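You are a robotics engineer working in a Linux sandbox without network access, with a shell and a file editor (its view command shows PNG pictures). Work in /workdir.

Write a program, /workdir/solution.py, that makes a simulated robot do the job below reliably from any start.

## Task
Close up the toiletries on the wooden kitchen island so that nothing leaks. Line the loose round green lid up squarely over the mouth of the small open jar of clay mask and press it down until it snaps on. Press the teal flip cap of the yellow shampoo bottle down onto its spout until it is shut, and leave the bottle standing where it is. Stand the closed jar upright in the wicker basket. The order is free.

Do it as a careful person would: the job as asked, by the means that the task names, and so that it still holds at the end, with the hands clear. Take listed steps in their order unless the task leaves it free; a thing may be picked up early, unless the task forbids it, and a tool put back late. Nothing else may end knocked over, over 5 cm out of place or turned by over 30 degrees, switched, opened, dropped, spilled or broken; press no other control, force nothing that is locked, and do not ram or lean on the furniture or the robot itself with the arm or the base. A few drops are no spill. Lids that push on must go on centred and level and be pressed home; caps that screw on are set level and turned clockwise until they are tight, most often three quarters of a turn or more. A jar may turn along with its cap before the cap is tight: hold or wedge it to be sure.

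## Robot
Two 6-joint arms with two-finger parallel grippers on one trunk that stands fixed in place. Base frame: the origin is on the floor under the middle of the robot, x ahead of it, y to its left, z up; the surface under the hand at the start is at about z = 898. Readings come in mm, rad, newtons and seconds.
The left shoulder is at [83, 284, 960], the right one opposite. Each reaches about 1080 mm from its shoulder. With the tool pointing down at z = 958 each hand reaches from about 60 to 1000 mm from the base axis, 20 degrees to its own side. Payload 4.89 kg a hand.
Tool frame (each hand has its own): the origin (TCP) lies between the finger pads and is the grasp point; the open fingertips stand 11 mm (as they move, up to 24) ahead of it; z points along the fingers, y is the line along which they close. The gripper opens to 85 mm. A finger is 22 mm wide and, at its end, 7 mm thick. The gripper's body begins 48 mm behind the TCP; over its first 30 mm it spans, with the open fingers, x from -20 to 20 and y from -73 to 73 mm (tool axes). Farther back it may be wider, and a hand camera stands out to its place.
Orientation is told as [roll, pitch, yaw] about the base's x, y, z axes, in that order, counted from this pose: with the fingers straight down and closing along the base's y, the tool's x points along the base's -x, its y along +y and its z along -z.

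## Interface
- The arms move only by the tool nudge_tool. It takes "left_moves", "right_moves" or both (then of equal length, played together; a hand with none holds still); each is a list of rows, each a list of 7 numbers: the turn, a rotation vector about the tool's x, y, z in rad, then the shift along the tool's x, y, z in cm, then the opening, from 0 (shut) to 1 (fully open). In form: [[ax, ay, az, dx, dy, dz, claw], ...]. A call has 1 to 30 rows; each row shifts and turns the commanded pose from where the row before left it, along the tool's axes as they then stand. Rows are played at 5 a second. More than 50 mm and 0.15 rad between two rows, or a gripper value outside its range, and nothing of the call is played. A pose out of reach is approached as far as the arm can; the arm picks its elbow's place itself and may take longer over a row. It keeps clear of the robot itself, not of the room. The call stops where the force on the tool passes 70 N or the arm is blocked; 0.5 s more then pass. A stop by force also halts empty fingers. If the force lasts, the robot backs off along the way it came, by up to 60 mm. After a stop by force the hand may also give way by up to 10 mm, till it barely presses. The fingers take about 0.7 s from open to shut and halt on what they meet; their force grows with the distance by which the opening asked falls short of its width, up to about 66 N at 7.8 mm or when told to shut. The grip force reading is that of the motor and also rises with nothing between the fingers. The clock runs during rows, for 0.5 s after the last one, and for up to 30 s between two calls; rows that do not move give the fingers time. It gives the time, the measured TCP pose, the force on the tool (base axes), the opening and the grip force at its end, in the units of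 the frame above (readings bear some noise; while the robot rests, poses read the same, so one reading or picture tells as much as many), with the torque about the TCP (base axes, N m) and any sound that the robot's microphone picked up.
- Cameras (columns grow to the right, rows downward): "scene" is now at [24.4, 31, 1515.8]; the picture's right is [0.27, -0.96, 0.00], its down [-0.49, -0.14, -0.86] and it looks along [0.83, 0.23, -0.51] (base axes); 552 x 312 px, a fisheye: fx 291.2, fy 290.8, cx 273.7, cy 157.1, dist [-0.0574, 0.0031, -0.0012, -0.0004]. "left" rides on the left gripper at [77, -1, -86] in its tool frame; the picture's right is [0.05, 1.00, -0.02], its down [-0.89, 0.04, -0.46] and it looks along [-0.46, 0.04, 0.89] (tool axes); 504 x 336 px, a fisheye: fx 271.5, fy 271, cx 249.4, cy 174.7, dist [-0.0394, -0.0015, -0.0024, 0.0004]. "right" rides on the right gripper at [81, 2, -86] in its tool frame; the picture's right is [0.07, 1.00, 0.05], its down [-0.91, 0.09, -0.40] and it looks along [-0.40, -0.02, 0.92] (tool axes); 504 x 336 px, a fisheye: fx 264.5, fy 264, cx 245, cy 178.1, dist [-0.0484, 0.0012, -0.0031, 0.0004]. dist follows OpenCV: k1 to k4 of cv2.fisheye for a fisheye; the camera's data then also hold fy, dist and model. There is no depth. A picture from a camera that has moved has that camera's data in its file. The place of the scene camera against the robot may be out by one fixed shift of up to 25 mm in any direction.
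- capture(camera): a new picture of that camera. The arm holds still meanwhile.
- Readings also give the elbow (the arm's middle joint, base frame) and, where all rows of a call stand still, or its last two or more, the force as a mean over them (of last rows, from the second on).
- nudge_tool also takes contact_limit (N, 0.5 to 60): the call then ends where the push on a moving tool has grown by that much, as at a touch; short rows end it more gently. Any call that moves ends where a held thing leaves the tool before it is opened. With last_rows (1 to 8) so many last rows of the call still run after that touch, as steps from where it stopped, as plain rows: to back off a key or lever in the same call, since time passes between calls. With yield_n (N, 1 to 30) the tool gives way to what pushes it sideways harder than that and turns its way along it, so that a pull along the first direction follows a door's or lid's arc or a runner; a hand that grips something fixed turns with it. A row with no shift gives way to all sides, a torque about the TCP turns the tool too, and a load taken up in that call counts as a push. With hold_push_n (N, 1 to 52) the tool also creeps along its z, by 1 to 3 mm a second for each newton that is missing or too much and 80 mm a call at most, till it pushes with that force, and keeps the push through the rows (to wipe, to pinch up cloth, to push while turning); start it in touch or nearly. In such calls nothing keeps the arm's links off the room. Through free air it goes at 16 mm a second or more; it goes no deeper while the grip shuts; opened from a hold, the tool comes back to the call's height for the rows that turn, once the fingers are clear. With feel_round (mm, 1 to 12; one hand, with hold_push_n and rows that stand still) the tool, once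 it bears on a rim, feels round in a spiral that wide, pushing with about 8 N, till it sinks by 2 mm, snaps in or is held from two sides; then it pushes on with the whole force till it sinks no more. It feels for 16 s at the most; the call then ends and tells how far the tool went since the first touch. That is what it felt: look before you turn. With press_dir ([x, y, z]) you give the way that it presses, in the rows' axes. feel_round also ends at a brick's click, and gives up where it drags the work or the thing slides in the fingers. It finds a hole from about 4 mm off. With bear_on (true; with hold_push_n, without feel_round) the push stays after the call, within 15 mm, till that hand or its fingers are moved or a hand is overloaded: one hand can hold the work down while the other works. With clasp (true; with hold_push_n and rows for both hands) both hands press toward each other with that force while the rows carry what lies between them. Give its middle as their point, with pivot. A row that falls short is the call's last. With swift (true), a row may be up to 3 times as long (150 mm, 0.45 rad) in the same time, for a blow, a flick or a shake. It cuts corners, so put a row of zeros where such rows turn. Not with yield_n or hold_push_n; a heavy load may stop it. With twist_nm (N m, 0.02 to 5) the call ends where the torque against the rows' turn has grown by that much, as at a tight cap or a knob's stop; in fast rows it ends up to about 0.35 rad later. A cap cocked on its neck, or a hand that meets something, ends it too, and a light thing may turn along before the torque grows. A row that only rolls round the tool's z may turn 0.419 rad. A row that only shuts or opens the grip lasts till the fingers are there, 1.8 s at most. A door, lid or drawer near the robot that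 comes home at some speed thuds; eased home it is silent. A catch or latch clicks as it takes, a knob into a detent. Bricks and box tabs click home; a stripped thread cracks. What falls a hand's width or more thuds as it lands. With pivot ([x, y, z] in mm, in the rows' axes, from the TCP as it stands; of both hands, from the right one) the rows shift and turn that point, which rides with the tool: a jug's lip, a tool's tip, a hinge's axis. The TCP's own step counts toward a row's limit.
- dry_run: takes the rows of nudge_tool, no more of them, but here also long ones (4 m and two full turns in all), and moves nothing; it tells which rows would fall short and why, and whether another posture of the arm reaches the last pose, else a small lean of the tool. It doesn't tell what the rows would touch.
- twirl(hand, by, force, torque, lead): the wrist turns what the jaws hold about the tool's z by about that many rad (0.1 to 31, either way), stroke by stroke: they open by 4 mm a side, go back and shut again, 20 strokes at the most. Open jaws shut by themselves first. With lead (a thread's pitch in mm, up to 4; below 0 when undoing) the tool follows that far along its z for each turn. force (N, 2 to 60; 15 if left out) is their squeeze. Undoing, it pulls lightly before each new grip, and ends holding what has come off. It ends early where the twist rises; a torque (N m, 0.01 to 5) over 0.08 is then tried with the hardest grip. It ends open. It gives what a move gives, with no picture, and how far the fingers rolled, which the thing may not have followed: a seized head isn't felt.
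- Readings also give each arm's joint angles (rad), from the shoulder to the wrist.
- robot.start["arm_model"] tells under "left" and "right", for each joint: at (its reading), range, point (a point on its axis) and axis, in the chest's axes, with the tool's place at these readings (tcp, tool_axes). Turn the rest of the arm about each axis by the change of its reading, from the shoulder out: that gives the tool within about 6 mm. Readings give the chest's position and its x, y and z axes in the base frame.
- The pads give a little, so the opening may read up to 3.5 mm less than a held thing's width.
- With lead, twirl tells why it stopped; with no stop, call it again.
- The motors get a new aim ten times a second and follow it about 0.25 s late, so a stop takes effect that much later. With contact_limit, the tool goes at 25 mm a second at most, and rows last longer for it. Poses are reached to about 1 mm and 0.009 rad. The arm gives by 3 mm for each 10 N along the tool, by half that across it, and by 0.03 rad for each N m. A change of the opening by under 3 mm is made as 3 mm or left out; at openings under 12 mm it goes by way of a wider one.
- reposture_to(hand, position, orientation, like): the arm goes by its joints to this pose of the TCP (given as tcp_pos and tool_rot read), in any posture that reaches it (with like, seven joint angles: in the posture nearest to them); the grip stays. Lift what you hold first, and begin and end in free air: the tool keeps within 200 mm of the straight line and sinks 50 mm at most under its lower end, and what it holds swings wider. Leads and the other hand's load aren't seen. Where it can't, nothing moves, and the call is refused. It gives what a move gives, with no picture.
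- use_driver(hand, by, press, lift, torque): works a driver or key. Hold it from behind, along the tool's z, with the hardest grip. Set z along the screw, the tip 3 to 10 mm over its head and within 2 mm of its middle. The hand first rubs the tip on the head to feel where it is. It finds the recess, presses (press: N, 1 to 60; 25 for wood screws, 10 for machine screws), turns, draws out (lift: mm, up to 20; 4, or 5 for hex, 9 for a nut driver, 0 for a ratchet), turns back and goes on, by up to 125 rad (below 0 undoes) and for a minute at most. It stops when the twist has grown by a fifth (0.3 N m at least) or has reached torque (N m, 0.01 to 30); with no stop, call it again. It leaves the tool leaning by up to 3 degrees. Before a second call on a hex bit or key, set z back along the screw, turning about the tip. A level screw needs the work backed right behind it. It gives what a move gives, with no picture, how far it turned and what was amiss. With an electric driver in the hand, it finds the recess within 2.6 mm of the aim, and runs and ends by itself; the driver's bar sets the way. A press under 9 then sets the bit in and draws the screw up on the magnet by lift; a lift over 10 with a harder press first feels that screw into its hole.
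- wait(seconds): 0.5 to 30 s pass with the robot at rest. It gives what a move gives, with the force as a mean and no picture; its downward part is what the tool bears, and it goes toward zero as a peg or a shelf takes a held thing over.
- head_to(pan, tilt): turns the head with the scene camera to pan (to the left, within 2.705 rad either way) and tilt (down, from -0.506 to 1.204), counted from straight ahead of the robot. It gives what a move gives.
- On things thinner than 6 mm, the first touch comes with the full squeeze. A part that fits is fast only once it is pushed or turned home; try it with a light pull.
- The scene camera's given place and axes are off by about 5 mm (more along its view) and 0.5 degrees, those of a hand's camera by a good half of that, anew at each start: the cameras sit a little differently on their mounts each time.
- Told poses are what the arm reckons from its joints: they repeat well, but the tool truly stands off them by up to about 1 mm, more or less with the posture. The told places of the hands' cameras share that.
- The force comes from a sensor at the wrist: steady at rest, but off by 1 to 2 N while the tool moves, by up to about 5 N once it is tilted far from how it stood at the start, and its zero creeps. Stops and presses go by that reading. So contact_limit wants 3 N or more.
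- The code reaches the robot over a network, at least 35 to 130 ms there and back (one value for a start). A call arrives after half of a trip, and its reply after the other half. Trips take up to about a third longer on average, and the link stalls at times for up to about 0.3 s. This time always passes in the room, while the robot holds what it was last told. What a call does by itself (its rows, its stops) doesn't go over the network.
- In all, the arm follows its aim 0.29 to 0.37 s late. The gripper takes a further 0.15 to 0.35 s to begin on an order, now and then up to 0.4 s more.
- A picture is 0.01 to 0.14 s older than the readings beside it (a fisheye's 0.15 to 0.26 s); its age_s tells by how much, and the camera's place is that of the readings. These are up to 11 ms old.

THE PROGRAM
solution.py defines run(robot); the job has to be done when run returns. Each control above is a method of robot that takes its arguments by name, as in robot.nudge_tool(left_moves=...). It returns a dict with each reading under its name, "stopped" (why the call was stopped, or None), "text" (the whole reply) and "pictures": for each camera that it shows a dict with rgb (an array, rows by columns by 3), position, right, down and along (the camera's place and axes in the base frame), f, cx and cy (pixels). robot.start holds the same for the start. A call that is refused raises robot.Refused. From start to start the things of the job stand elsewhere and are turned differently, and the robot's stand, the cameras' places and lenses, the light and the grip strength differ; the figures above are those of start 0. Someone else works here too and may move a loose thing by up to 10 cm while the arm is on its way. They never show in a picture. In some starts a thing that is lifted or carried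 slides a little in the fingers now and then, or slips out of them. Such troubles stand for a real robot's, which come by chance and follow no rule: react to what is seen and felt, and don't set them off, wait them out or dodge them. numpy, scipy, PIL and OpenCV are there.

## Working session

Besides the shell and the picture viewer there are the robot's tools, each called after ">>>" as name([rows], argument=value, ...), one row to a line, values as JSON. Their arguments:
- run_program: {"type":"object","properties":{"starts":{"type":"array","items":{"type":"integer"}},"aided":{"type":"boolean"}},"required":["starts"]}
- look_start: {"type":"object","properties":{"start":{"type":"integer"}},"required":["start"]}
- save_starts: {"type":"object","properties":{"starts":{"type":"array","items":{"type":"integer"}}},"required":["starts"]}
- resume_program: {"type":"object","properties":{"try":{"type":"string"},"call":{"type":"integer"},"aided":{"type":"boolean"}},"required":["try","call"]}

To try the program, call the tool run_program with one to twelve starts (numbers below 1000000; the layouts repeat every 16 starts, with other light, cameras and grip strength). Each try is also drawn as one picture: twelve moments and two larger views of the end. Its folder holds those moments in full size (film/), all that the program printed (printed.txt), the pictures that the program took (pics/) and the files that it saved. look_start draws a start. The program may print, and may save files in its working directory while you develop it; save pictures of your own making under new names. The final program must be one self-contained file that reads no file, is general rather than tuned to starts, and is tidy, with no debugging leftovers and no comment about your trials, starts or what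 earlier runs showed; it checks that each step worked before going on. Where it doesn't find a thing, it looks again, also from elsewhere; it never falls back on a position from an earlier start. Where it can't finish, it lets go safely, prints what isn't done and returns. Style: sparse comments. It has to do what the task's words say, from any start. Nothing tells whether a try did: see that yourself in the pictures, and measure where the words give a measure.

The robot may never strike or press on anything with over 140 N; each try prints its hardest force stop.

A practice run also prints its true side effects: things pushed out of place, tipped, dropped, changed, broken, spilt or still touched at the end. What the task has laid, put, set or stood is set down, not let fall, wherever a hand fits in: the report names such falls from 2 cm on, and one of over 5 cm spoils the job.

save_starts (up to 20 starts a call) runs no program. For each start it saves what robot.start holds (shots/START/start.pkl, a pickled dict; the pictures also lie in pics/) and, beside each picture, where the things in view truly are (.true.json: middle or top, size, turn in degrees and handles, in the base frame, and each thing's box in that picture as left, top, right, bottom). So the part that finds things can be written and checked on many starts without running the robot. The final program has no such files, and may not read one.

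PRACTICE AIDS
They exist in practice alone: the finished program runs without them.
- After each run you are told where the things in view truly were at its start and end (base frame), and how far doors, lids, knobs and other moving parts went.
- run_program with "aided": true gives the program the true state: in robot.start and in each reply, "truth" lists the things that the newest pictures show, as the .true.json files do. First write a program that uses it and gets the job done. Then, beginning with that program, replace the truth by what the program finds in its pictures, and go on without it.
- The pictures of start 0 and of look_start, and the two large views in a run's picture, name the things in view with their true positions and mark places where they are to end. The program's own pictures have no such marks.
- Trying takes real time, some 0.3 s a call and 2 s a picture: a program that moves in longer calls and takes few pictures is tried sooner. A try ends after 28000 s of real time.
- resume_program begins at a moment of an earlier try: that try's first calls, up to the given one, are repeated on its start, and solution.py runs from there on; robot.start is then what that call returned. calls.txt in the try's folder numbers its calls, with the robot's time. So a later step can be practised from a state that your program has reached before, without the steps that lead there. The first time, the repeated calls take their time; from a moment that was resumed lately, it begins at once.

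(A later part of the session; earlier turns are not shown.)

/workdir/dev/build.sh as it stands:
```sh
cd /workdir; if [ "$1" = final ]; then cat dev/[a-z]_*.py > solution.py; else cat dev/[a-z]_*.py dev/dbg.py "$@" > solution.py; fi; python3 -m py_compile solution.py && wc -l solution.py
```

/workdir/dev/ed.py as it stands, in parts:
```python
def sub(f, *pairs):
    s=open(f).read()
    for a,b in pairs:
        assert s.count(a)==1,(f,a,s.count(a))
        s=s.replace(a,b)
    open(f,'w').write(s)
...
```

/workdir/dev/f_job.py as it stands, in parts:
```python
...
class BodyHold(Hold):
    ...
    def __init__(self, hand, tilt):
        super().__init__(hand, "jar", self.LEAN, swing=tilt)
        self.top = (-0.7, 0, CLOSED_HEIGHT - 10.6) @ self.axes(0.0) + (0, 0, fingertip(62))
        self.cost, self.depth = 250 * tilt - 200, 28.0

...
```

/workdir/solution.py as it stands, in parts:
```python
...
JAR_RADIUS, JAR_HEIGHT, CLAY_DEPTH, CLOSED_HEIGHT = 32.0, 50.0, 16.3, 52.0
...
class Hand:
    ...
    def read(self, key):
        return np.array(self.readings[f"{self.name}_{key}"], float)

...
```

```bash
cd /workdir && cat dev/b_view.py dev/c_map.py
```

```text
# ---------------------------------------------------------------- pictures

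def finger_boxes(width):
    """Corners, in the tool frame, of boxes that enclose the fingers and the palm."""
    half, tip = width / 2, fingertip(width)
    boxes = [list(itertools.product((-20, 20), (-40, 40), (-52, -70)))]
    for side in (-1, 1):
        joint = list(itertools.product((-19, 19), (side * (half + 6), side * (half + 27)), (tip - 38,)))
        boxes.append(list(itertools.product((-12, 12), (side * (half - 1), side * (half + 9)), (tip + 1, tip - 38)))
                     + [(0.7 * x, y, z) for x, y, z in joint])
        boxes.append(joint + list(itertools.product((-19, 19), (side * 8, side * 72), (-72,))))
    return [np.array(box, float) for box in boxes]


class View:
    """A fisheye picture with its camera's place."""

    def __init__(self, picture):
        self.rgb = np.asarray(picture["rgb"], np.float32)
        self.origin = np.array(picture["position"], float)
        self.axes = np.array([picture["right"], picture["down"], picture["along"]], float).T
        self.focal = np.array([picture["f"], picture.get("fy", picture["f"])])
        self.middle = np.array([picture["cx"], picture["cy"]])
        self.dist = np.array(picture["dist"], float)
        self.tool = None
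        self.smooth = cv2.GaussianBlur(self.rgb, (0, 0), 0.9)
        rows, columns = np.indices(self.rgb.shape[:2])
        outer = np.hypot(columns - self.middle[0], rows - self.middle[1]) > 0.47 * self.rgb.shape[1]
        dark = (outer & (self.smooth.max(-1) < 10)).astype(np.float32)
        self.clear = 1 - cv2.dilate(dark, np.ones((7, 7), np.uint8))

    def hide(self, corners):
        """Rule out what lies behind this convex solid."""
        hull = cv2.convexHull(self.project(np.linspace(corners[:, None], corners, 5)).reshape(-1, 2).astype(np.int32))
        cv2.fillConvexPoly(self.clear, hull, 0)
        cv2.polylines(self.clear, [hull], True, 0, 6)

    def _bend(self, angle):
        k, square = self.dist, angle * angle
        return 1 + square * (k[0] + square * (k[1] + square * (k[2] + square * k[3])))

    def project(self, points):
        local = (points - self.origin) @ self.axes
        radius = np.maximum(np.hypot(local[..., 0], local[..., 1]), 1e-6)
        angle = np.minimum(np.arctan2(radius, local[..., 2]), 1.5)
        return local[..., :2] * (angle * self._bend(angle) / radius)[..., None] * self.focal + self.middle

    def rays(self, pixels):
        plane = (pixels - self.middle) / self.focal
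        angle = bent = np.maximum(np.linalg.norm(plane, axis=-1, keepdims=True), 1e-9)
        for _ in range(6):
            angle = bent / self._bend(angle)
        return np.concatenate([plane / bent * np.sin(angle), np.cos(angle)], -1) @ self.axes.T

    def on_level(self, pixels, z):
        rays = self.rays(pixels)
        return self.origin + rays * ((z - self.origin[2]) / np.minimum(rays[..., 2:], -1e-3))

    def sample(self, image, points):
        """The image's values at these places, and which of the places show."""
        pixels = self.project(points)
        return read_pixels(image, pixels), read_pixels(self.clear, pixels) > 0.99


def read_pixels(image, pixels):
    flat = pixels.reshape(-1, 2).astype(np.float32)
    padded = np.zeros((-(-len(flat) // 1024) * 1024, 2), np.float32)
    padded[:len(flat)] = flat
    values = cv2.remap(image, padded.reshape(-1, 1024, 2), None, cv2.INTER_LINEAR)
    return values.reshape((-1,) + image.shape[2:])[:len(flat)].reshape(pixels.shape[:-1] + image.shape[2:])


# ---------------------------------------------------------------- the map of the island

def level_grid(low, high, step, z=0.0):
    x, y = np.meshgrid(np.arange(low[0], high[0], step), np.arange(low[1], high[1], step), indexing="ij")
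    return np.dstack([x, y, np.full(x.shape, z)]).astype(np.float32)


def largest_blob(mask):
    labels, count = ndimage.label(mask)
    if not count:
        return mask
    return labels == 1 + np.argmax(np.bincount(labels.ravel())[1:])


def island_middle(view, level):
    """Rough middle of the light wooden top in a picture of the scene camera."""
    grid = level_grid((250, -800), (1300, 800), 10, level)
    colour, shown = view.sample(view.smooth, grid)
    wood = shown & (colour[..., 0] > 1.25 * colour[..., 2])
    if wood.sum() < 500:
        return None
    green = colour[..., 1].astype(np.uint8)
    light = cv2.threshold(green[wood], 0, 255, cv2.THRESH_OTSU)[0]
    top = largest_blob(ndimage.binary_opening(wood & (green > light), iterations=2))
    if top.sum() < 500:
        return None
    return np.percentile(grid[top], (5, 95), axis=0).mean(0)


class Stereo:
    """Heights matched between two views that were taken side by side."""

    STEP = 2.0

    def __init__(self, first, second, level):
        self.views, self.eye, self.level = [first, second], first.origin, level
        line = at_height(second.origin - first.origin, 0)
        self.axes = np.array([unit(line), np.cross(unit(line), UP)])
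        self.half = np.array([340, 230])
        rows, columns = np.indices(2 * self.half[::-1])
        plane = at_height(self.eye, level) + (np.dstack([columns, rows]) - self.half) * self.STEP @ self.axes
        (a, shown_a), (b, shown_b) = (view.sample(view.smooth, plane) for view in (first, second))
        both = shown_a & shown_b
        b *= np.median(a[both] / np.maximum(b[both], 1), axis=0)
        a, b = (np.clip(image, 0, 255).astype(np.uint8) for image in (a, b))
        matcher = cv2.StereoSGBM_create(minDisparity=-26, numDisparities=96, blockSize=5, P1=300, P2=2400,
                                        disp12MaxDiff=1, preFilterCap=63, uniquenessRatio=8,
                                        speckleWindowSize=120, speckleRange=1, mode=cv2.STEREO_SGBM_MODE_HH)
        shift = matcher.compute(a, b) / 16.0
        partner = np.clip(np.round(columns - shift).astype(int), 0, columns.shape[1] - 1)
        good = (shift > -26) & shown_a & shown_b[rows, partner]
        share = shift * self.STEP / (shift * self.STEP + np.linalg.norm(line))
        highest = ndimage.maximum_filter(np.where(good, level + share * (self.eye[2] - level), -np.inf), 5)
        self.z = np.where(good, highest, np.nan)
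        self.points = (plane + share[..., None] * (self.eye - plane))[good]
        self.colours = a[good].astype(np.float32)

    def seen_behind(self, points):
        """The height of the surface that is seen along the ray through each point."""
        away = points - self.eye
        cell = (away @ self.axes.T) * ((self.level - self.eye[2]) / self.STEP / np.minimum(away[..., 2:], -1))
        cell = np.clip(np.round(cell + self.half), 0, 2 * self.half - 1).astype(int)
        inside = ((cell > 0) & (cell < 2 * self.half - 1)).all(-1)
        return np.where(inside, self.z[cell[..., 1], cell[..., 0]], np.nan)


def commonest_height(pairs):
    z = np.concatenate([pair.points[::7, 2] for pair in pairs])
    counts, edges = np.histogram(z, np.arange(750, 1050, 10))
    return float(np.median(z[abs(z - edges[counts.argmax()] - 5) < 12]))


class Terrain:
    """How high things stand over the island's top, and how far places are from them."""

    CELL = 8.0
    LOW, HIGH = np.array([296.0, -800.0]), np.array([1400.0, 800.0])

    def __init__(self, pairs, level):
        self.level = level
        self.grid = level_grid(self.LOW, self.HIGH, self.CELL, level)
        heights = np.fmax.reduce([self._heights(pair, pairs) for pair in pairs])
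        top = largest_blob(ndimage.binary_opening(abs(heights) < 20, iterations=2))
        island = np.zeros(top.shape, np.uint8)
        if top.any():
            corners = cv2.boxPoints(cv2.minAreaRect(cv2.findNonZero(top.astype(np.uint8))))
            cv2.fillConvexPoly(island, corners.astype(np.int32), 1)
        self.heights = np.where(ndimage.binary_dilation(island, iterations=12), self._despeckle(heights), np.nan)
        self.inland = ndimage.distance_transform_edt(np.pad(island, 1), self.CELL)[1:-1, 1:-1] * top
        self.distances = None

    def _heights(self, pair, pairs):
        points = pair.points[pair.points[:, 2] > self.level - 25]
        points = points[((points[:, :2] > self.LOW) & (points[:, :2] < self.HIGH - self.CELL)).all(1)]
        # A raised point counts if more pairs see it than see through it; a void under it costs it a vote.
        flat, raised = points[points[:, 2] <= self.level + 12], points[points[:, 2] > self.level + 12]
        gaps, gaps_under = (np.array([places[:, 2] - other.seen_behind(places) for other in pairs])
                            for places in (raised, raised - 0.3 * (raised - self.level) * UP))
        votes = (abs(gaps) < 14).sum(0) - (gaps > 14).sum(0) - ((gaps_under > 14).sum(0) > 1)
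        points = np.concatenate([flat, raised[votes > 0]])
        cells = np.ravel_multi_index(self.cell(points), self.grid.shape[:2])
        order = np.lexsort((-points[:, 2], cells))
        cells, first, count = np.unique(cells[order], return_index=True, return_counts=True)
        heights = np.full(self.grid.shape[:2], np.nan)
        heights.flat[cells[count > 3]] = points[order[first[count > 3] + 3], 2] - self.level
        return heights

    def _despeckle(self, heights):
        floors = np.arange(24, 400, self.CELL)[:, None, None]
        labels = ndimage.label(heights >= floors, np.pad(np.ones((1, 3, 3)), ((1, 1), (0, 0), (0, 0))))[0]
        wide = (labels > 0) & (np.bincount(labels.ravel())[labels] >= np.where(floors < 44, 24, 9))
        return np.minimum(heights, (wide * (floors + self.CELL)).max(0))

    def cell(self, points):
        index = np.round((points[..., :2] - self.LOW) / self.CELL).astype(int)
        return tuple(np.moveaxis(np.clip(index, 0, np.array(self.grid.shape[:2]) - 1), -1, 0))

    def height_at(self, place):
        return np.median(np.nan_to_num(self.heights[self.cell(circle(place[:3], 16, 12))]))

    def trimmed(self, place, radius, below, to=0.0):
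        """A copy in which all round this place that is lower than `below` is cut down."""
        terrain = copy.copy(self)
        cut = (flat_distance(self.grid, place) < radius) & (self.heights < below)
        terrain.heights = self._despeckle(np.where(cut, np.minimum(self.heights, to), self.heights))
        terrain.distances = None
        return terrain

    def distance(self, points):
        if self.distances is None:
            empty = np.arange(0, 440, self.CELL) > np.where(self.heights > 22, self.heights, -1)[..., None]
            empty[0, 0, 0] = False
            self.distances = ndimage.distance_transform_edt(empty, self.CELL).astype(np.float32)
        index = (points - at_height(self.LOW, self.level)) / self.CELL
        above = np.maximum(index[..., 2] - self.distances.shape[2], 0) * self.CELL
        return ndimage.map_coordinates(self.distances, np.moveaxis(index, -1, 0), order=1, mode="nearest") + above
```

```bash
cd /workdir && cat dev/d_find.py
```

```text
# ---------------------------------------------------------------- finding and measuring the things

def greenness(rgb):
    return (rgb[..., 1] - np.maximum(rgb[..., 0], rgb[..., 2])) / (rgb[..., 1] + 20)


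def tealness(rgb):
    red, green, blue = np.moveaxis(rgb, -1, 0)
    return (np.minimum(green, blue) - red - np.maximum(blue - green, 0)) / (green + 25)


def sector_means(image, step, inner, outer):
    """For every cell, the image's means over the eight sectors of a ring round it."""
    x, y = np.indices([2 * math.ceil(outer / step) + 1] * 2) * step - math.ceil(outer / step) * step
    ring = (np.hypot(x, y) >= inner) & (np.hypot(x, y) <= outer)
    kernels = [ring & (np.cos(np.arctan2(y, x) - k * math.pi / 4) > 0.9) for k in range(8)]
    return np.array([cv2.filter2D(image, -1, (kernel / kernel.sum()).astype(np.float32)) for kernel in kernels])


def lid_likeness(green, step):
    label, ring, outside = (sector_means(green, step, *band) for band in ((4, 17), (26, 33), (43, 50)))
    return (ring - np.maximum(label, outside)).min(0)


def underside_likeness(green, step):
    middle, ring, outside = (sector_means(green, step, *band) for band in ((4, 17), (26, 33), (43, 50)))
    return (np.minimum(middle, ring) - np.maximum(outside, 0.12)).min(0)


def jar_likeness(green, step):
    middle, clay, outside = (sector_means(green, step, *band) for band in ((3, 12), (12, 22), (41, 48)))
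    tint = clay.mean(0)
    contrast = np.sort(np.minimum(clay, middle) - outside, axis=0)[1]
    return (contrast - abs(tint - middle.mean(0)) - np.ptp(clay, axis=0) / 2
            - 2 * np.maximum(tint - 0.2, 0) - 2 * np.maximum(-tint, 0))


def likely_places(views, likeness, middle, reach, least=0.02):
    """Places at the height of `middle` that look like the thing in all the views: (likeness, place), best first."""
    step = 3.0
    grid = level_grid(middle - reach - 50, middle + reach + 50, step, middle[2])
    scores = []
    for view in views:
        green, shown = view.sample(greenness(view.smooth), grid)
        green[~shown] = np.median(green[shown]) if shown.any() else 0
        scores.append(likeness(green, step) * (flat_distance(grid, middle) < reach))
    score = np.min(scores, axis=0)
    peaks = (score == ndimage.maximum_filter(score, 21)) & (score > least)
    return [(score[peaks][i], grid[peaks][i].astype(float)) for i in np.argsort(-score[peaks])[:4]]


def outline(view, solids, common):
    """Points that bound convex solids in a view, or their `common` part: weights on the corners, outward normals."""
    pixels = [view.project(solid) for solid in solids]
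    hulls = [cv2.convexHull(corners.astype(np.float32), returnPoints=False)[:, 0] for corners in pixels]
    every, first, weights, normals = np.eye(sum(map(len, solids))), 0, [], []
    for corners, hull in zip(pixels, hulls):
        following = np.roll(hull, -1)
        sides = corners[following] - corners[hull]
        ends = np.cumsum([0, *np.linalg.norm(sides, axis=1)])
        share, side = np.modf(np.interp((np.arange(48) + 0.5) / 48 * ends[-1], ends, np.arange(len(ends))))
        share, side = share[:, None], side.astype(int)
        keep, outward = np.ones(48, bool), unit(sides[side] @ [[0, -1], [1, 0]])
        points = corners[hull[side]] + share * sides[side] + outward * (0 if common else 3)
        for other, other_hull in zip(pixels, hulls):
            if other is not corners:
                inside = np.array([cv2.pointPolygonTest(other[other_hull].astype(np.float32), tuple(point), True)
                                   for point in points])
                keep &= inside >= 0 if common else inside < -2.9
        weights.append(((1 - share) * every[first + hull[side]] + share * every[first + following[side]])[keep])
        normals.append(outward[keep])
        first += len(corners)
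    return np.concatenate(weights), np.concatenate(normals)


def nearest_edges(view, feature, pixels, normals, reach):
    """How far along each normal the feature falls most steeply, how steeply, and whether that place shows."""
    offsets = np.arange(-reach - 1.5, reach + 1.6, 0.25)
    lines = pixels[:, None] + offsets[:, None] * normals[:, None]
    values = ndimage.gaussian_filter1d(feature(read_pixels(view.smooth, lines)), 2, axis=1)
    clear = read_pixels(view.clear, lines) > 0.99
    falls = (values[:, :-12] - values[:, 12:]) * clear[:, :-12] * clear[:, 12:]
    best = np.argmax(falls * (1 - 0.3 * (offsets[6:-6] / reach) ** 4), axis=1)
    steepness = falls[np.arange(len(best)), best] * (best > 0) * (best < falls.shape[1] - 1)
    return offsets[6:-6][best], steepness, clear[:, len(offsets) // 2]


def fit(shape, guess, spread, views, reaches):
    """Adjust a shape's parameters to the edges within `reaches` mm: parameters, and the share of edges that agree."""
    guess, spread, steps = np.array(guess, float), np.array(spread, float), np.zeros(len(guess))
    for reach in reaches:
        edges, shown = [], 0
        for part, (solids, feature, common) in enumerate(shape(guess + steps * spread)):
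            for view in views:
                weights, normals = outline(view, solids, common)
                if not len(weights):
                    continue
                pixels = view.project(weights @ np.concatenate(solids))
                scale = view.focal[0] / np.linalg.norm(solids[0][0] - view.origin)
                offsets, steepness, clear = nearest_edges(view, feature, pixels, normals, max(2, round(reach * scale)))
                found = steepness > 5
                shown += (clear | found).sum()
                edges.append((part, view, weights[found], normals[found], ((pixels * normals).sum(1) + offsets)[found]))

        def misses(trial):
            parts = [np.concatenate(solids) for solids, _, _ in shape(guess + trial * spread)]
            return np.concatenate([(view.project(weights @ parts[part]) * normals).sum(1) - seen
                                   for part, view, weights, normals, seen in edges] + [[]])

        def residuals(trial):
            miss = misses(trial)
            return np.concatenate([miss / (1 + (2 * miss / reach) ** 2) ** 0.35, trial])

        steps = optimize.least_squares(residuals, steps, max_nfev=12).x
    return guess + steps * spread, (abs(misses(steps)) < 1.2).sum() / max(shown, 20 * len(views))


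def pad_shape(shift):
    """The dark pads of the open fingers, in the tool frame."""
    return [([np.array(list(itertools.product((-10.5, 10.5), (side * 42.6, side * 44.5), (10, -26.65)))) + shift],
             lambda rgb: -rgb[..., 0], False) for side in (-1, 1)]


def lid_shape(p):
    """Parameters: the middle of the top, its slopes along x and y, and a scale."""
    axes = p[5] * turn([p[4], -p[3], 0])
    top, skirt, label = (p[:3] + circle(-UP * depth, radius, 96) @ axes.T
                         for depth, radius in ((0, LID_RADIUS), (LID_HEIGHT, LID_RADIUS - 0.7), (0, LABEL_RADIUS)))
    return [([np.concatenate([top, skirt])], lambda rgb: rgb @ (-1.5, 1, 0), False),
            ([label], lambda rgb: rgb @ (1.5, -1, 0), False)]


def jar_shape(p):
    """Parameters: the middle of the mouth, the depth of the clay, and a scale."""
    rim, foot, mouth, clay = (p[:3] + p[4] * circle(-UP * depth, JAR_RADIUS - less, 96)
                              for depth, less in ((0, 0), (JAR_HEIGHT - 3.4, 1.5), (0, 1.5), (p[3], 2.3)))
    return [([np.concatenate([rim, foot])], lambda rgb: rgb @ (-0.5, 0, 1), False),
            ([mouth, clay], lambda rgb: rgb @ (-1, 1.6, -1), True)]


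def tumbled_ring(p, depth, radius):
    """A ring round a thing that has tumbled, at this depth under the top of its lid.

    Parameters: the place just over where it can be gripped, the heading and the tilt of its axis, and its length.
    """
    middle = p[:3] - UP * (p[5] - LID_HEIGHT / 2 if p[4] > 2.3 else LID_HEIGHT / 2)
    return middle + circle(UP * (LID_HEIGHT / 2 - depth), radius, 48) @ turn(heading(p[3] - math.pi / 2) * p[4])


def tumbled_shape(p):
    parts = [((0, LID_RADIUS), (LID_HEIGHT, LID_RADIUS)), ((4, JAR_RADIUS), (p[5], JAR_RADIUS - 1.5))]
    return [([np.concatenate([tumbled_ring(p, *ring) for ring in part]) for part in parts],
             lambda rgb: 100 * np.minimum(rgb[..., 2] / (rgb[..., 0] + 20), 1) + 60 * greenness(rgb), False)]


def swing(cap, points):
    """Where points of the shut flap, given from the deck's middle, lie with the flap as it is."""
    hinge = heading(cap[3]) * HINGE_BACK + UP * HINGE_HEIGHT
    return cap[:3] + cap[5] * (hinge + (points - hinge) @ turn(heading(cap[3] + math.pi / 2) * max(cap[4], 0)).T)


def cap_shape(p):
    """Parameters: the middle of the deck, the way to the hinge, how far the flap is open, and a scale."""
    collar = np.concatenate([circle(UP * z, CAP_RADIUS, 48) for z in (0, -15)])
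    flap = np.concatenate([circle(UP * z, CAP_RADIUS, 48) for z in (HINGE_HEIGHT, FLAP_TOP)])
    tab = np.array(list(itertools.product((-19, -23.7), (-6.5, 6.5), (HINGE_HEIGHT, 5.5)))) @ turn(-UP * p[3])
    solids = [p[:3] + p[5] * collar, swing(p, flap), swing(p, tab)]
    return [(solids, lambda rgb: 120 * tealness(rgb), False)]


def measure_lid(views, top, scale=1.0, freedom=0.001, tilt=0.001):
    """The lid's parameters, if it shows about there; `freedom` is that of the scale."""
    lid, agreed = fit(lid_shape, [*top, 0, 0, scale], [15, 15, 15, tilt, tilt, freedom], views, (9.0, 6.0, 3.0, 1.5))
    return lid if agreed > 0.7 and abs(lid[2] - top[2]) < 25 else None


def measure_jar(views, mouth, scale=1.0, freedom=0.001, least=0.6):
    jar, agreed = fit(jar_shape, [*mouth, CLAY_DEPTH, scale], [15, 15, 4, 1, freedom], views, (7.0, 4.0, 2.0, 1.5))
    return jar if agreed > least and abs(jar[2] - mouth[2]) < 25 else None


def measure_tumbled(views, guess):
    """How well a tumbled thing shows about there, by its outline and its green lid, and its parameters if it does."""
    thing, agreed = fit(tumbled_shape, guess, [15, 15, 3, 0.3, 0.001, 0.001], views, (12.0, 7.0, 4.0, 2.0))
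    greens = [view.sample(greenness(view.smooth), tumbled_ring(thing, 4, LID_RADIUS - 1))[0] for view in views]
    score = agreed + np.mean(np.array(greens) > 0.08) / 2
    return (score, thing) if score > 0.8 else (0, None)


def teal_patch(view, about, reach):
    near = np.zeros(view.clear.shape, np.uint8)
    ring = np.concatenate([circle(about + UP * z, reach + 60, 24) for z in (-25, 55)])
    cv2.fillConvexPoly(near, cv2.convexHull(view.project(ring).astype(np.int32)), 1)
    teal = tealness(view.smooth) * near
    teal = teal > max(TEAL / 2, np.sort(teal, axis=None)[-100] / 4)
    return largest_blob(ndimage.binary_dilation(teal, iterations=8)) & ndimage.binary_closing(teal, iterations=3)


def cap_patch(view, cap):
    patch = np.zeros(view.clear.shape, np.uint8)
    for solid in cap_shape(cap)[0][0]:
        cv2.fillConvexPoly(patch, cv2.convexHull(view.project(solid).round().astype(np.int32)), 1)
    return patch > 0


def overlap(view, patch, cap):
    drawn = cap_patch(view, cap)
    return view.clear[drawn & patch].sum() / max(view.clear[drawn | patch].sum(), 100)


def measure_flap(view, cap):
    """Measure a cap whose place is known and whose flap may have come over since."""
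    patch = teal_patch(view, cap[:3], 20)
    fits = [fit(cap_shape, [*cap[:4], angle, cap[5]], [10, 10, 0.5, 0.01, 0.4, 0.001], [view], (7.0, 4.0, 2.0))[0]
            for angle in np.arange(0.1, 2.7, 0.35)]
    seen = max(fits, key=lambda seen: overlap(view, patch, seen) - 0.1 * max(seen[4] - cap[4] - 0.1, 0))
    seen[4] = np.clip(seen[4], 0, 2.62)
    return seen if overlap(view, patch, seen) > 0.6 else None


def find_lid(views, about, reach):
    for likeness, place in likely_places(views, lid_likeness, about, reach):
        lid = measure_lid(views, place)
        if lid is not None:
            return likeness, lid
    return 0, None


def find_jar(views, about, reach):
    """In bright light the clay's tint is faint, so weak likenesses are tried too, and the outline decides."""
    for likeness, place in likely_places(views, jar_likeness, about - UP * CLAY_DEPTH / 2, reach, least=-0.03):
        jar = measure_jar(views, at_height(place, about[2]), least=0.75)
        if jar is not None:
            return likeness, jar
    return 0, None


def find_upturned_lid(pairs, level):
    finds = [measure_tumbled(pair.views, [*place, 0, math.pi, LID_HEIGHT]) for pair in pairs for _, place
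             in likely_places(pair.views, underside_likeness, at_height(pair.eye, level + LID_HEIGHT), 330)]
    return max(finds, key=lambda find: find[0], default=(0, None))[1]


def find_fallen_jar(pairs, terrain):
    """Try the closed jar, either way up and on its side, against every hump of about its height in the map."""
    humps, count = ndimage.label(ndimage.binary_opening(abs(terrain.heights - 62) < 24, iterations=2))
    finds = []
    for hump in range(count):
        place = terrain.grid[humps == hump + 1].mean(0)
        guesses = [[*place + UP * CLOSED_HEIGHT, 0, tilt, CLOSED_HEIGHT] for tilt in (0, math.pi)]
        guesses += [[*place + UP * 40 + heading(way) * 21, way, ON_ITS_SIDE, CLOSED_HEIGHT] for way in YAWS[::3]]
        for pair in sorted(pairs, key=lambda pair: flat_distance(pair.eye, place))[:3]:
            finds += [measure_tumbled(pair.views, guess) for guess in guesses]
    return max(finds, key=lambda find: find[0], default=(0, None))[1]


def find_cap(views, about, reach):
    """Try the turns and openings of the cap against the teal patch near that place, then measure the best."""
    patches = [teal_patch(view, about, reach) for view in views]

    def middle(patch):
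        moments = cv2.moments(patch.astype(np.uint8))
        return views[0].on_level(np.array([moments["m10"], moments["m01"]]) / max(moments["m00"], 1), about[2])

    def likeness(cap):
        return np.mean([overlap(view, patch, cap) for view, patch in zip(views, patches)])

    seen, trials = middle(patches[0]), []
    for way, angle in itertools.product(YAWS, (0.1, 0.5, 0.9, 1.3, 1.7, 2.0, 2.3, 2.6)):
        trials.append(np.array([*seen, way, angle, 1.0]))
        trials[-1][:3] += seen - middle(cap_patch(views[0], trials[-1]))
    cap = max((fit(cap_shape, trial, [10, 10, 3, 0.2, 0.4, 0.001], views, (7.0, 4.0, 2.0))[0]
               for trial in sorted(trials, key=likeness)[-8:]), key=likeness)
    return cap if likeness(cap) > 0.6 else None


def teal_places(pairs, level):
    """Teal things at about the cap's height, the likeliest first."""
    points = np.concatenate([pair.points[tealness(pair.colours) > TEAL] for pair in pairs])
    points, places = points[abs(points[:, 2] - level - DECK_HEIGHT - 10) < 45][::5], []
    while len(points) > 10 and len(places) < 3:
        near = flat_distance(points[::1 + len(points) // 300, None], points) < 45
        place = np.median(points[near[near.sum(1).argmax()]], axis=0)
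        places.append(at_height(place, level + DECK_HEIGHT))
        points = points[flat_distance(points, place) > 80]
    return places


def shows_wicker(view, place):
    """Whether the ground round this place has the strong grain of a weave."""
    shade = np.log(view.smooth[..., 1] + 10)
    ground = np.array([circle(place, radius, 60) for radius in range(50, 90, 4)])
    grain, shown = view.sample(abs(shade - cv2.GaussianBlur(shade, (0, 0), 3)), ground)
    return (grain[shown] > 0.027).sum() > shown.sum() / 2


def find_basket(terrain):
    """For each cell of the map, how far it lies inside the basket's walls; None without such walls."""
    tall = (terrain.heights > 70).astype(np.float32)
    x, y = (np.indices((65, 65)) - 32) * terrain.CELL

    def inset(x, y, yaw, scale):
        cos, sin = math.cos(yaw), math.sin(yaw)
        return np.minimum(scale * BASKET[0] / 2 - abs(x * cos + y * sin),
                          scale * BASKET[1] / 2 - abs(y * cos - x * sin))

    trials = []
    for shape in itertools.product(np.arange(60) * math.pi / 60, (0.92, 0.96, 1.0, 1.04, 1.08)):
        depth = inset(x, y, *shape)
        walls, floor = abs(depth) < 6, depth > 30
        score = cv2.filter2D(tall, -1, walls / walls.sum() - floor / floor.sum(), borderType=cv2.BORDER_CONSTANT)
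        trials.append((score.max(), score.argmax(), shape))
    score, cell, shape = max(trials)
    x, y, _ = np.moveaxis(terrain.grid - terrain.grid.reshape(-1, 3)[cell], -1, 0)
    return inset(x, y, *shape) if score > 0.5 else None
```

```bash
cd /workdir && python3 - <<'E'
exec(open('dev/ed.py').read())
sub('dev/f_job.py',("self.top = (-0.7, 0, CLOSED_HEIGHT - 10.6)","self.top = (-1.2, 0, CLOSED_HEIGHT - 10.6)"))
E
cat dev/ed.py; grep -n "CLOSED_HEIGHT - 10.6" dev/f_job.py runs/046_start249/solution.py; grep -n -A8 "class BodyHold" runs/046_start249/solution.py | tail -3; grep -n "self.top = " runs/046_start249/solution.py
```

```text
def sub(f, *pairs):
    s=open(f).read()
    for a,b in pairs:
        assert s.count(a)==1,(f,a,s.count(a))
        s=s.replace(a,b)
    open(f,'w').write(s)
def between(f,a,b,new):
    s=open(f).read(); i=s.index(a); j=s.index(b,i) if b else len(s)
    open(f,'w').write(s[:i]+new+s[j:])
dev/f_job.py:46:        self.top = (-1.2, 0, CLOSED_HEIGHT - 10.6) @ self.axes(0.0) + (0, 0, fingertip(62))
runs/046_start249/solution.py:1011:        self.top = (-1.5, 0, CLOSED_HEIGHT - 10.6) @ self.axes(0.0) + (0, 0, fingertip(62))
1007-    LEAN, TILTS = -0.83, (0.0, 0.08, 0.16, 0.24, 0.32)
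1008-
1009-    def __init__(self, hand, tilt):
976:            self.height, self.top = LID_HEIGHT, self.up * (4.4 - 11 * abs(math.sin(lean))) + (0, 0, 12.5)
978:            self.height, self.top = CLOSED_HEIGHT, self.up * 5 + (0, 0, 2)
1011:        self.top = (-1.5, 0, CLOSED_HEIGHT - 10.6) @ self.axes(0.0) + (0, 0, fingertip(62))
```

```bash
cd /workdir && sed -i 's/self.top = (-1.2, 0, CLOSED_HEIGHT - 10.6)/self.top = (-1.5, 0, CLOSED_HEIGHT - 10.6)/' dev/f_job.py && grep -n "CLOSED_HEIGHT - 10.6" dev/f_job.py && sh dev/build.sh final && awk 'length>120' solution.py | wc -l && grep -n "open(\|truth\|pickle\|print(" solution.py; python3 -m pyflakes solution.py 2>&1 | head; cp solution.py bak/final048.py
```

```text
46:        self.top = (-1.5, 0, CLOSED_HEIGHT - 10.6) @ self.axes(0.0) + (0, 0, fingertip(62))
1623 solution.py
0
1615:            print(f"Trouble in trying to {name}: {trouble}")
1623:    print("Not done: " + "; ".join(name for name, _ in job.undone()) if job.undone() else "Done.")
python3.13: No module named pyflakes
```

>>> run_program(starts=[300,301,302,303,304,305,306,307,308,309,310,311])

```text
start 300: the program ran to its end; ended at 329 s after 175 calls; force stops 0; side effects: none; picture: runs/048_start300/film.png
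truly, at the start (base frame, mm): clay mask jar middle [600.0, 63.0, 928.0], turned -166.0 degrees; junior shampoo bottle flip lid middle [787.0, 264.0, 1118.0], turned to 105.8 degrees (shut 0.0, open 150.0); cart basket top [989.0, -55.0, 909.0], turned 123.0 degrees; lid middle [523.0, -13.0, 908.0], turned -40.0 degrees; brown sugar canister middle [655.0, -216.0, 988.0], turned -86.0 degrees
truly, at the end (base frame, mm): clay mask jar middle [936.0, -80.0, 933.0], turned -121.0 degrees; junior shampoo bottle flip lid middle [767.0, 241.0, 1103.0], turned to -0.0 degrees (shut 0.0, open 150.0)
truly, parts that move: junior shampoo bottle flip lid turns from 0 (shut) to 150 (open) degrees: 105.8 at the start, -0 to 105.8 on the way, -0 at the end; left island basket slides from 0 (shut) to 240 (open) mm: 0 at the start, 0 to 0 on the way, 0 at the end; right island basket slides from 0 (shut) to 240 (open) mm: 0 at the start, 0 to 0 on the way, 0 at the end
Done.

start 301: the program ran to its end; ended at 341 s after 182 calls; force stops 0; side effects: none; picture: runs/048_start301/film.png
truly, at the start (base frame, mm): clay mask jar middle [723.0, -13.0, 925.0], turned -12.0 degrees; junior shampoo bottle flip lid middle [982.0, -46.0, 1107.0], turned to 139.2 degrees (shut 0.0, open 150.0)
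truly, at the end (base frame, mm): junior shampoo bottle flip lid middle [951.0, -70.0, 1100.0], turned to -0.0 degrees (shut 0.0, open 150.0); cart basket top [908.0, -431.0, 906.0], turned 139.0 degrees
truly, parts that move: junior shampoo bottle flip lid turns from 0 (shut) to 150 (open) degrees: 139.2 at the start, -0 to 139.2 on the way, -0 at the end; left island basket slides from 0 (shut) to 240 (open) mm: 0 at the start, 0 to 0 on the way, 0 at the end; right island basket slides from 0 (shut) to 240 (open) mm: 0 at the start, 0 to 0 on the way, 0 at the end
Done.

start 302: the program ran to its end; ended at 336 s after 176 calls; force stops 0; side effects: none; picture: runs/048_start302/film.png
truly, at the start (base frame, mm): clay mask jar middle [670.0, 180.0, 931.0], turned -163.0 degrees; junior shampoo bottle flip lid middle [930.0, 346.0, 1121.0], turned to 104.9 degrees (shut 0.0, open 150.0); cart basket top [991.0, -124.0, 912.0], turned 47.0 degrees
truly, at the end (base frame, mm): clay mask jar middle [935.0, -113.0, 937.0], turned 135.0 degrees; junior shampoo bottle flip lid middle [910.0, 323.0, 1106.0], turned to -0.0 degrees (shut 0.0, open 150.0)
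truly, parts that move: junior shampoo bottle flip lid turns from 0 (shut) to 150 (open) degrees: 104.9 at the start, -0 to 104.9 on the way, -0 at the end; left island basket slides from 0 (shut) to 240 (open) mm: 0 at the start, 0 to 0 on the way, 0 at the end; right island basket slides from 0 (shut) to 240 (open) mm: 0 at the start, 0 to 0 on the way, 0 at the end
Done.

start 303: the program ran to its end; ended at 378 s after 192 calls; force stops 0; side effects: none; picture: runs/048_start303/film.png
truly, at the start (base frame, mm): clay mask jar middle [525.0, 93.0, 932.0], turned 58.0 degrees; junior shampoo bottle flip lid middle [782.0, 293.0, 1113.0], turned to 138.9 degrees (shut 0.0, open 150.0); lid middle [590.0, -14.0, 912.0], turned -44.0 degrees
truly, at the end (base frame, mm): junior shampoo bottle flip lid middle [756.0, 264.0, 1107.0], turned to -0.0 degrees (shut 0.0, open 150.0); cart basket top [977.0, 58.0, 913.0], turned -90.0 degrees
truly, parts that move: junior shampoo bottle flip lid turns from 0 (shut) to 150 (open) degrees: 138.9 at the start, -0 to 138.9 on the way, -0 at the end; left island basket slides from 0 (shut) to 240 (open) mm: 0 at the start, 0 to 0 on the way, 0 at the end; right island basket slides from 0 (shut) to 240 (open) mm: 0 at the start, 0 to 0 on the way, 0 at the end
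Done.

start 304: the program ran to its end; ended at 445 s after 241 calls; force stops 0; side effects: none; picture: runs/048_start304/film.png
truly, at the start (base frame, mm): clay mask jar middle [736.0, 425.0, 922.0], turned -27.0 degrees; junior shampoo bottle flip lid middle [875.0, 423.0, 1112.0], turned to 110.0 degrees (shut 0.0, open 150.0); cart basket top [870.0, 35.0, 904.0], turned -26.0 degrees; lid middle [540.0, 51.0, 903.0], turned -35.0 degrees
truly, at the end (base frame, mm): clay mask jar middle [901.0, 79.0, 928.0], turned -16.0 degrees; junior shampoo bottle flip lid middle [855.0, 398.0, 1098.0], turned to -0.0 degrees (shut 0.0, open 150.0); cart basket top [870.0, 35.0, 904.0], turned -26.0 degrees
truly, parts that move: junior shampoo bottle flip lid turns from 0 (shut) to 150 (open) degrees: 110 at the start, -0 to 110 on the way, -0 at the end; left island basket slides from 0 (shut) to 240 (open) mm: 0 at the start, 0 to 0 on the way, 0 at the end; right island basket slides from 0 (shut) to 240 (open) mm: 0 at the start, 0 to 0 on the way, 0 at the end
Trouble in trying to snap the lid on the jar: the arm was stopped on its way: stopped in row 6 (left hand): the held thing left the tool; the commanded pose is now the measured one
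Done.

start 305: the program ran to its end; ended at 329 s after 176 calls; force stops 0; side effects: none; picture: runs/048_start305/film.png
truly, at the start (base frame, mm): clay mask jar middle [581.0, -213.0, 931.0], turned 61.0 degrees; junior shampoo bottle flip lid middle [910.0, 16.0, 1116.0], turned to 129.9 degrees (shut 0.0, open 150.0); cart basket top [842.0, -405.0, 912.0], turned -148.0 degrees; lid middle [567.0, -104.0, 911.0], turned -49.0 degrees
truly, at the end (base frame, mm): clay mask jar middle [841.0, -385.0, 937.0], turned 46.0 degrees; junior shampoo bottle flip lid middle [883.0, -9.0, 1107.0], turned to -0.0 degrees (shut 0.0, open 150.0); cart basket top [842.0, -405.0, 912.0], turned -148.0 degrees
truly, parts that move: junior shampoo bottle flip lid turns from 0 (shut) to 150 (open) degrees: 129.9 at the start, -0 to 129.9 on the way, -0 at the end; left island basket slides from 0 (shut) to 240 (open) mm: 0 at the start, 0 to 0 on the way, 0 at the end; right island basket slides from 0 (shut) to 240 (open) mm: 0 at the start, 0 to 0 on the way, 0 at the end
Done.

start 306: the program ran to its end; ended at 463 s after 236 calls; force stops 0; side effects: none; picture: runs/048_start306/film.png
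truly, at the start (base frame, mm): clay mask jar middle [720.0, 40.0, 932.0], turned 52.0 degrees; junior shampoo bottle flip lid middle [965.0, 238.0, 1122.0], turned to 106.6 degrees (shut 0.0, open 150.0); cart basket top [930.0, -261.0, 913.0], turned -142.0 degrees; lid middle [584.0, -41.0, 912.0], turned -46.0 degrees
truly, at the end (base frame, mm): clay mask jar middle [871.0, -192.0, 938.0], turned 93.0 degrees; junior shampoo bottle flip lid middle [942.0, 219.0, 1107.0], turned to -0.0 degrees (shut 0.0, open 150.0); cart basket top [930.0, -261.0, 913.0], turned -142.0 degrees
truly, parts that move: junior shampoo bottle flip lid turns from 0 (shut) to 150 (open) degrees: 106.6 at the start, -0 to 106.6 on the way, -0 at the end; left island basket slides from 0 (shut) to 240 (open) mm: 0 at the start, 0 to 0 on the way, 0 at the end; right island basket slides from 0 (shut) to 240 (open) mm: 0 at the start, 0 to 0 on the way, 0 at the end
Trouble in trying to stand the closed jar in the basket: the lid does not bear the jar
Done.

start 307: the program ran to its end; ended at 334 s after 174 calls; force stops 0; side effects: none; picture: runs/048_start307/film.png
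truly, at the start (base frame, mm): clay mask jar middle [815.0, 282.0, 919.0], turned 177.0 degrees; junior shampoo bottle flip lid middle [968.0, 288.0, 1104.0], turned to 129.7 degrees (shut 0.0, open 150.0); cart basket top [1006.0, -247.0, 900.0], turned -138.0 degrees; lid middle [570.0, -45.0, 899.0], turned -47.0 degrees
truly, at the end (base frame, mm): clay mask jar middle [984.0, -175.0, 925.0], turned -167.0 degrees; junior shampoo bottle flip lid middle [941.0, 262.0, 1095.0], turned to -0.0 degrees (shut 0.0, open 150.0)
truly, parts that move: junior shampoo bottle flip lid turns from 0 (shut) to 150 (open) degrees: 129.7 at the start, -0 to 129.7 on the way, -0 at the end; left island basket slides from 0 (shut) to 240 (open) mm: 0 at the start, 0 to 0 on the way, 0 at the end; right island basket slides from 0 (shut) to 240 (open) mm: 0 at the start, 0 to 0 on the way, 0 at the end
Done.

start 308: the program ran to its end; ended at 339 s after 190 calls; force stops 0; side effects: none; picture: runs/048_start308/film.png
truly, at the start (base frame, mm): clay mask jar middle [653.0, -119.0, 917.0], turned -74.0 degrees; junior shampoo bottle flip lid middle [856.0, 63.0, 1101.0], turned to 131.2 degrees (shut 0.0, open 150.0); cart basket top [912.0, -259.0, 899.0], turned 120.0 degrees; spaghetti box middle [676.0, 113.0, 1023.0], turned -115.0 degrees; lid middle [530.0, -87.0, 897.0], turned -46.0 degrees
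truly, at the end (base frame, mm): clay mask jar middle [981.0, -239.0, 923.0], turned -44.0 degrees; junior shampoo bottle flip lid middle [827.0, 39.0, 1093.0], turned to -0.0 degrees (shut 0.0, open 150.0); cart basket top [912.0, -259.0, 899.0], turned 120.0 degrees
truly, parts that move: junior shampoo bottle flip lid turns from 0 (shut) to 150 (open) degrees: 131.2 at the start, -0 to 131.2 on the way, -0 at the end; left island basket slides from 0 (shut) to 240 (open) mm: 0 at the start, 0 to 0 on the way, 0 at the end; right island basket slides from 0 (shut) to 240 (open) mm: 0 at the start, 0 to 0 on the way, 0 at the end
Done.

start 309: the program ran to its end; ended at 415 s after 201 calls; force stops 0; side effects: none; picture: runs/048_start309/film.png
truly, at the start (base frame, mm): clay mask jar middle [710.0, 116.0, 921.0], turned 6.0 degrees; junior shampoo bottle flip lid middle [912.0, 59.0, 1101.0], turned to 146.3 degrees (shut 0.0, open 150.0); cart basket top [802.0, -231.0, 903.0], turned -141.0 degrees; lid middle [558.0, -60.0, 902.0], turned -45.0 degrees
truly, at the end (base frame, mm): clay mask jar middle [840.0, -255.0, 927.0], turned 19.0 degrees; junior shampoo bottle flip lid middle [882.0, 32.0, 1097.0], turned to -0.0 degrees (shut 0.0, open 150.0); cart basket top [802.0, -231.0, 903.0], turned -141.0 degrees
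truly, parts that move: junior shampoo bottle flip lid turns from 0 (shut) to 150 (open) degrees: 146.3 at the start, -0 to 146.3 on the way, -0 at the end; left island basket slides from 0 (shut) to 240 (open) mm: 0 at the start, 0 to 0 on the way, 0 at the end; right island basket slides from 0 (shut) to 240 (open) mm: 0 at the start, 0 to 0 on the way, 0 at the end
Done.

start 310: the program ran to its end; ended at 353 s after 191 calls; force stops 0; side effects: none; picture: runs/048_start310/film.png
truly, at the start (base frame, mm): clay mask jar middle [585.0, 203.0, 916.0], turned 109.0 degrees; junior shampoo bottle flip lid middle [726.0, 396.0, 1095.0], turned to 148.3 degrees (shut 0.0, open 150.0); lid middle [580.0, 83.0, 897.0], turned -33.0 degrees; junior shampoo bottle middle [701.0, 364.0, 989.0], turned -38.0 degrees
truly, at the end (base frame, mm): clay mask jar middle [967.0, -80.0, 922.0], turned 124.0 degrees; junior shampoo bottle flip lid middle [701.0, 363.0, 1092.0], turned to -0.0 degrees (shut 0.0, open 150.0)
truly, parts that move: junior shampoo bottle flip lid turns from 0 (shut) to 150 (open) degrees: 148.3 at the start, -0 to 148.3 on the way, -0 at the end; left island basket slides from 0 (shut) to 240 (open) mm: 0 at the start, 0 to 0 on the way, 0 at the end; right island basket slides from 0 (shut) to 240 (open) mm: 0 at the start, 0 to 0 on the way, 0 at the end
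Done.

start 311: the program ran to its end; ended at 344 s after 187 calls; force stops 0; side effects: none; picture: runs/048_start311/film.png
truly, at the start (base frame, mm): clay mask jar middle [838.0, 125.0, 934.0], turned 86.0 degrees; junior shampoo bottle flip lid middle [924.0, 222.0, 1113.0], turned to 148.0 degrees (shut 0.0, open 150.0); lid middle [532.0, -78.0, 914.0], turned -45.0 degrees; ground coffee tub middle [722.0, -3.0, 979.0], turned -82.0 degrees
truly, at the end (base frame, mm): clay mask jar middle [921.0, -304.0, 940.0], turned 56.0 degrees; junior shampoo bottle flip lid middle [893.0, 195.0, 1109.0], turned to -0.0 degrees (shut 0.0, open 150.0)
truly, parts that move: junior shampoo bottle flip lid turns from 0 (shut) to 150 (open) degrees: 148 at the start, -0 to 148 on the way, -0 at the end; left island basket slides from 0 (shut) to 240 (open) mm: 0 at the start, 0 to 0 on the way, 0 at the end; right island basket slides from 0 (shut) to 240 (open) mm: 0 at the start, 0 to 0 on the way, 0 at the end
Done.
```

```bash
cd /workdir && cat > dev/lastpics.py <<'E'
import glob,sys,cv2,numpy as np
ims=[]
for d in sorted(glob.glob(f'/workdir/runs/{sys.argv[1]}_start*'),key=lambda d:int(d.split('start')[1])):
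    f=sorted(glob.glob(d+'/pics/*.png'))[-1]; im=cv2.imread(f)[60:336,90:420].copy()
    cv2.putText(im,d.split('start')[1],(4,20),0,.7,(255,0,255),2); ims.append(im)
while len(ims)%4: ims.append(ims[0]*0)
cv2.imwrite('/tmp/last.png',np.vstack([np.hstack(ims[i:i+4]) for i in range(0,len(ims),4)]))
E
python3 dev/lastpics.py 048; ls runs/048_start306; grep -n -i "heard\|pop\|snap" runs/048_start306/calls.txt | cut -c1-220 | head -20; tail -5 runs/048_start306/calls.txt | cut -c1-200
```

```text
calls.txt
film
film.png
pics
printed.txt
solution.py
232 456.4 s wait
233 456.6 s capture
234 457.8 s wait
235 457.9 s capture
236 463.0 s nudge_tool
```

View /tmp/last.png

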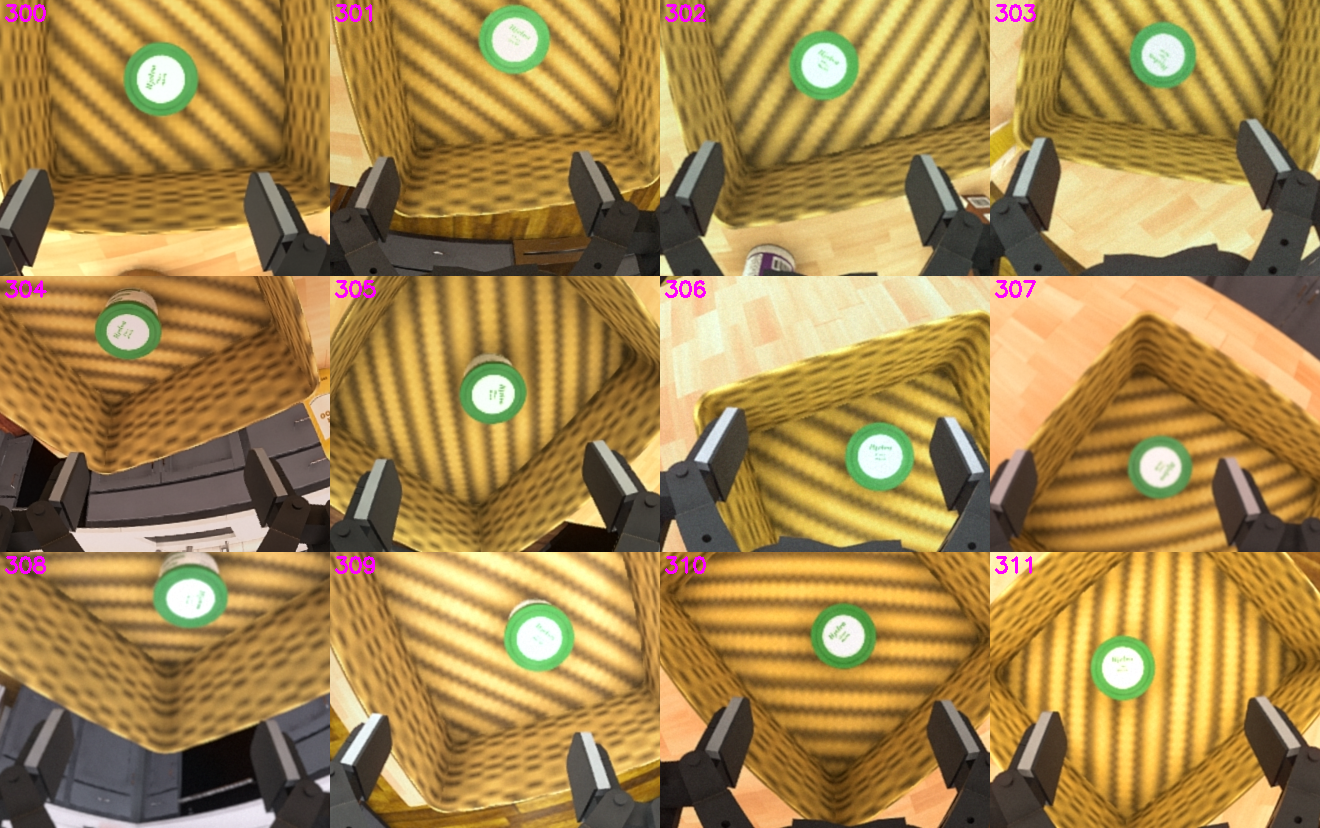

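View /workdir/runs/048_start306/film.png

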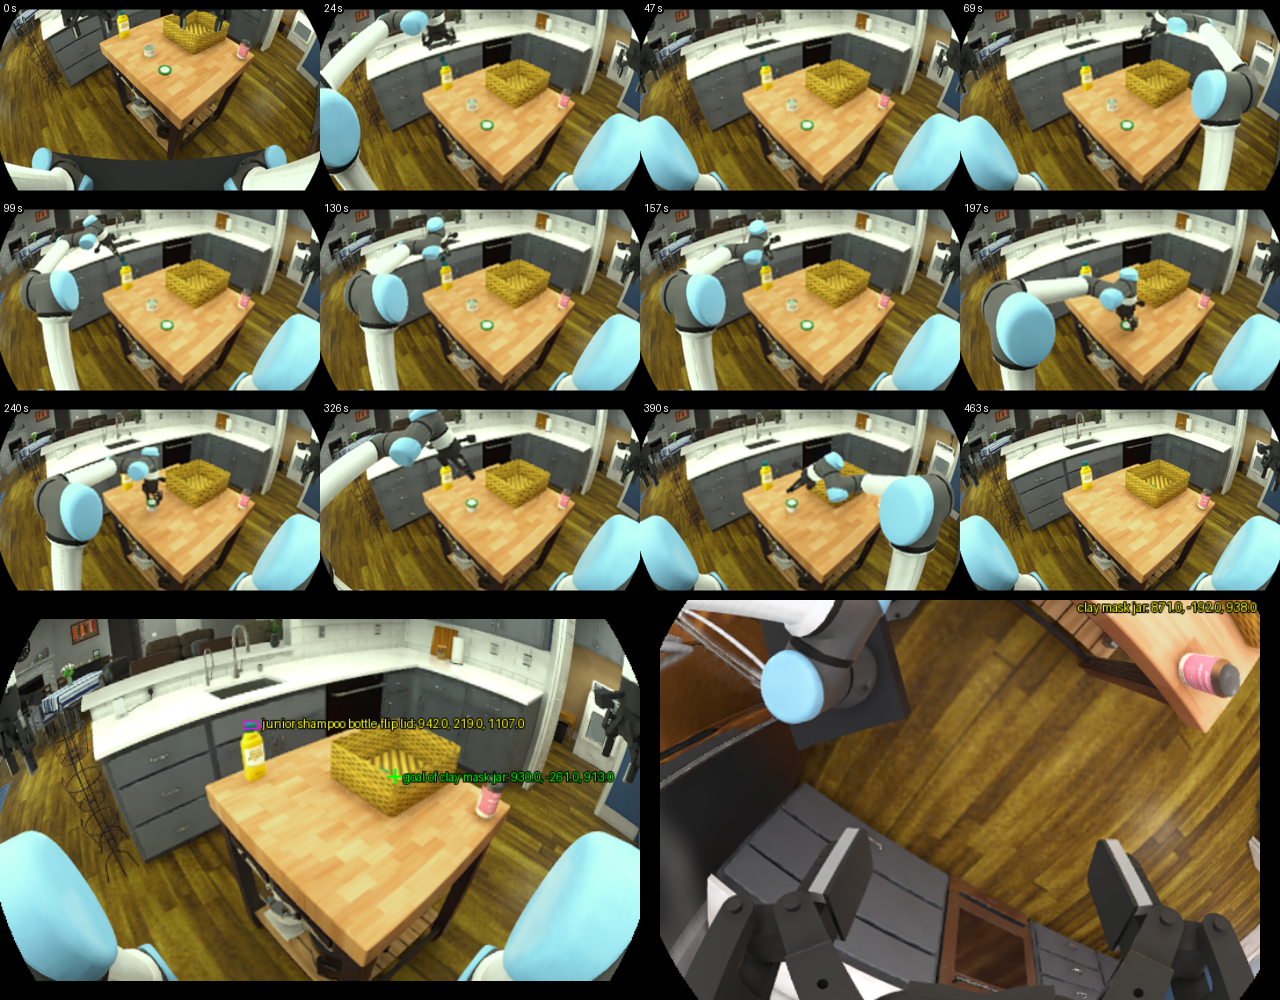

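```bash
cd /workdir && python3 - <<'E'
import glob,cv2,numpy as np
fs=sorted(glob.glob('runs/048_start306/pics/*.png')); print(len(fs),[f.split('/')[-1] for f in fs[-27:]])
sel=fs[-26:-23]+fs[-7:-2]
ims=[cv2.resize(cv2.imread(f),None,fx=.7,fy=.7) for f in sel]
for im,f in zip(ims,sel): cv2.putText(im,f.split('/')[-1],(4,16),0,.5,(255,0,255),1)
cv2.imwrite('/tmp/m.png',np.vstack([np.hstack(ims[:4]),np.hstack(ims[4:])]))
E
```

```text
64 ['164_right.png', '167_right.png', '174_right.png', '177_right.png', '191_left.png', '194_left.png', '197_left.png', '200_left.png', '203_left.png', '206_left.png', '210_left.png', '213_left.png', '217_right.png', '221_right.png', '224_right.png', '227_right.png', '230_right.png', '233_right.png', '236_right.png', '239_right.png', '243_right.png', '246_right.png', '253_right.png', '260_right.png', '264_right.png', '269_right.png', '272_right.png']
```

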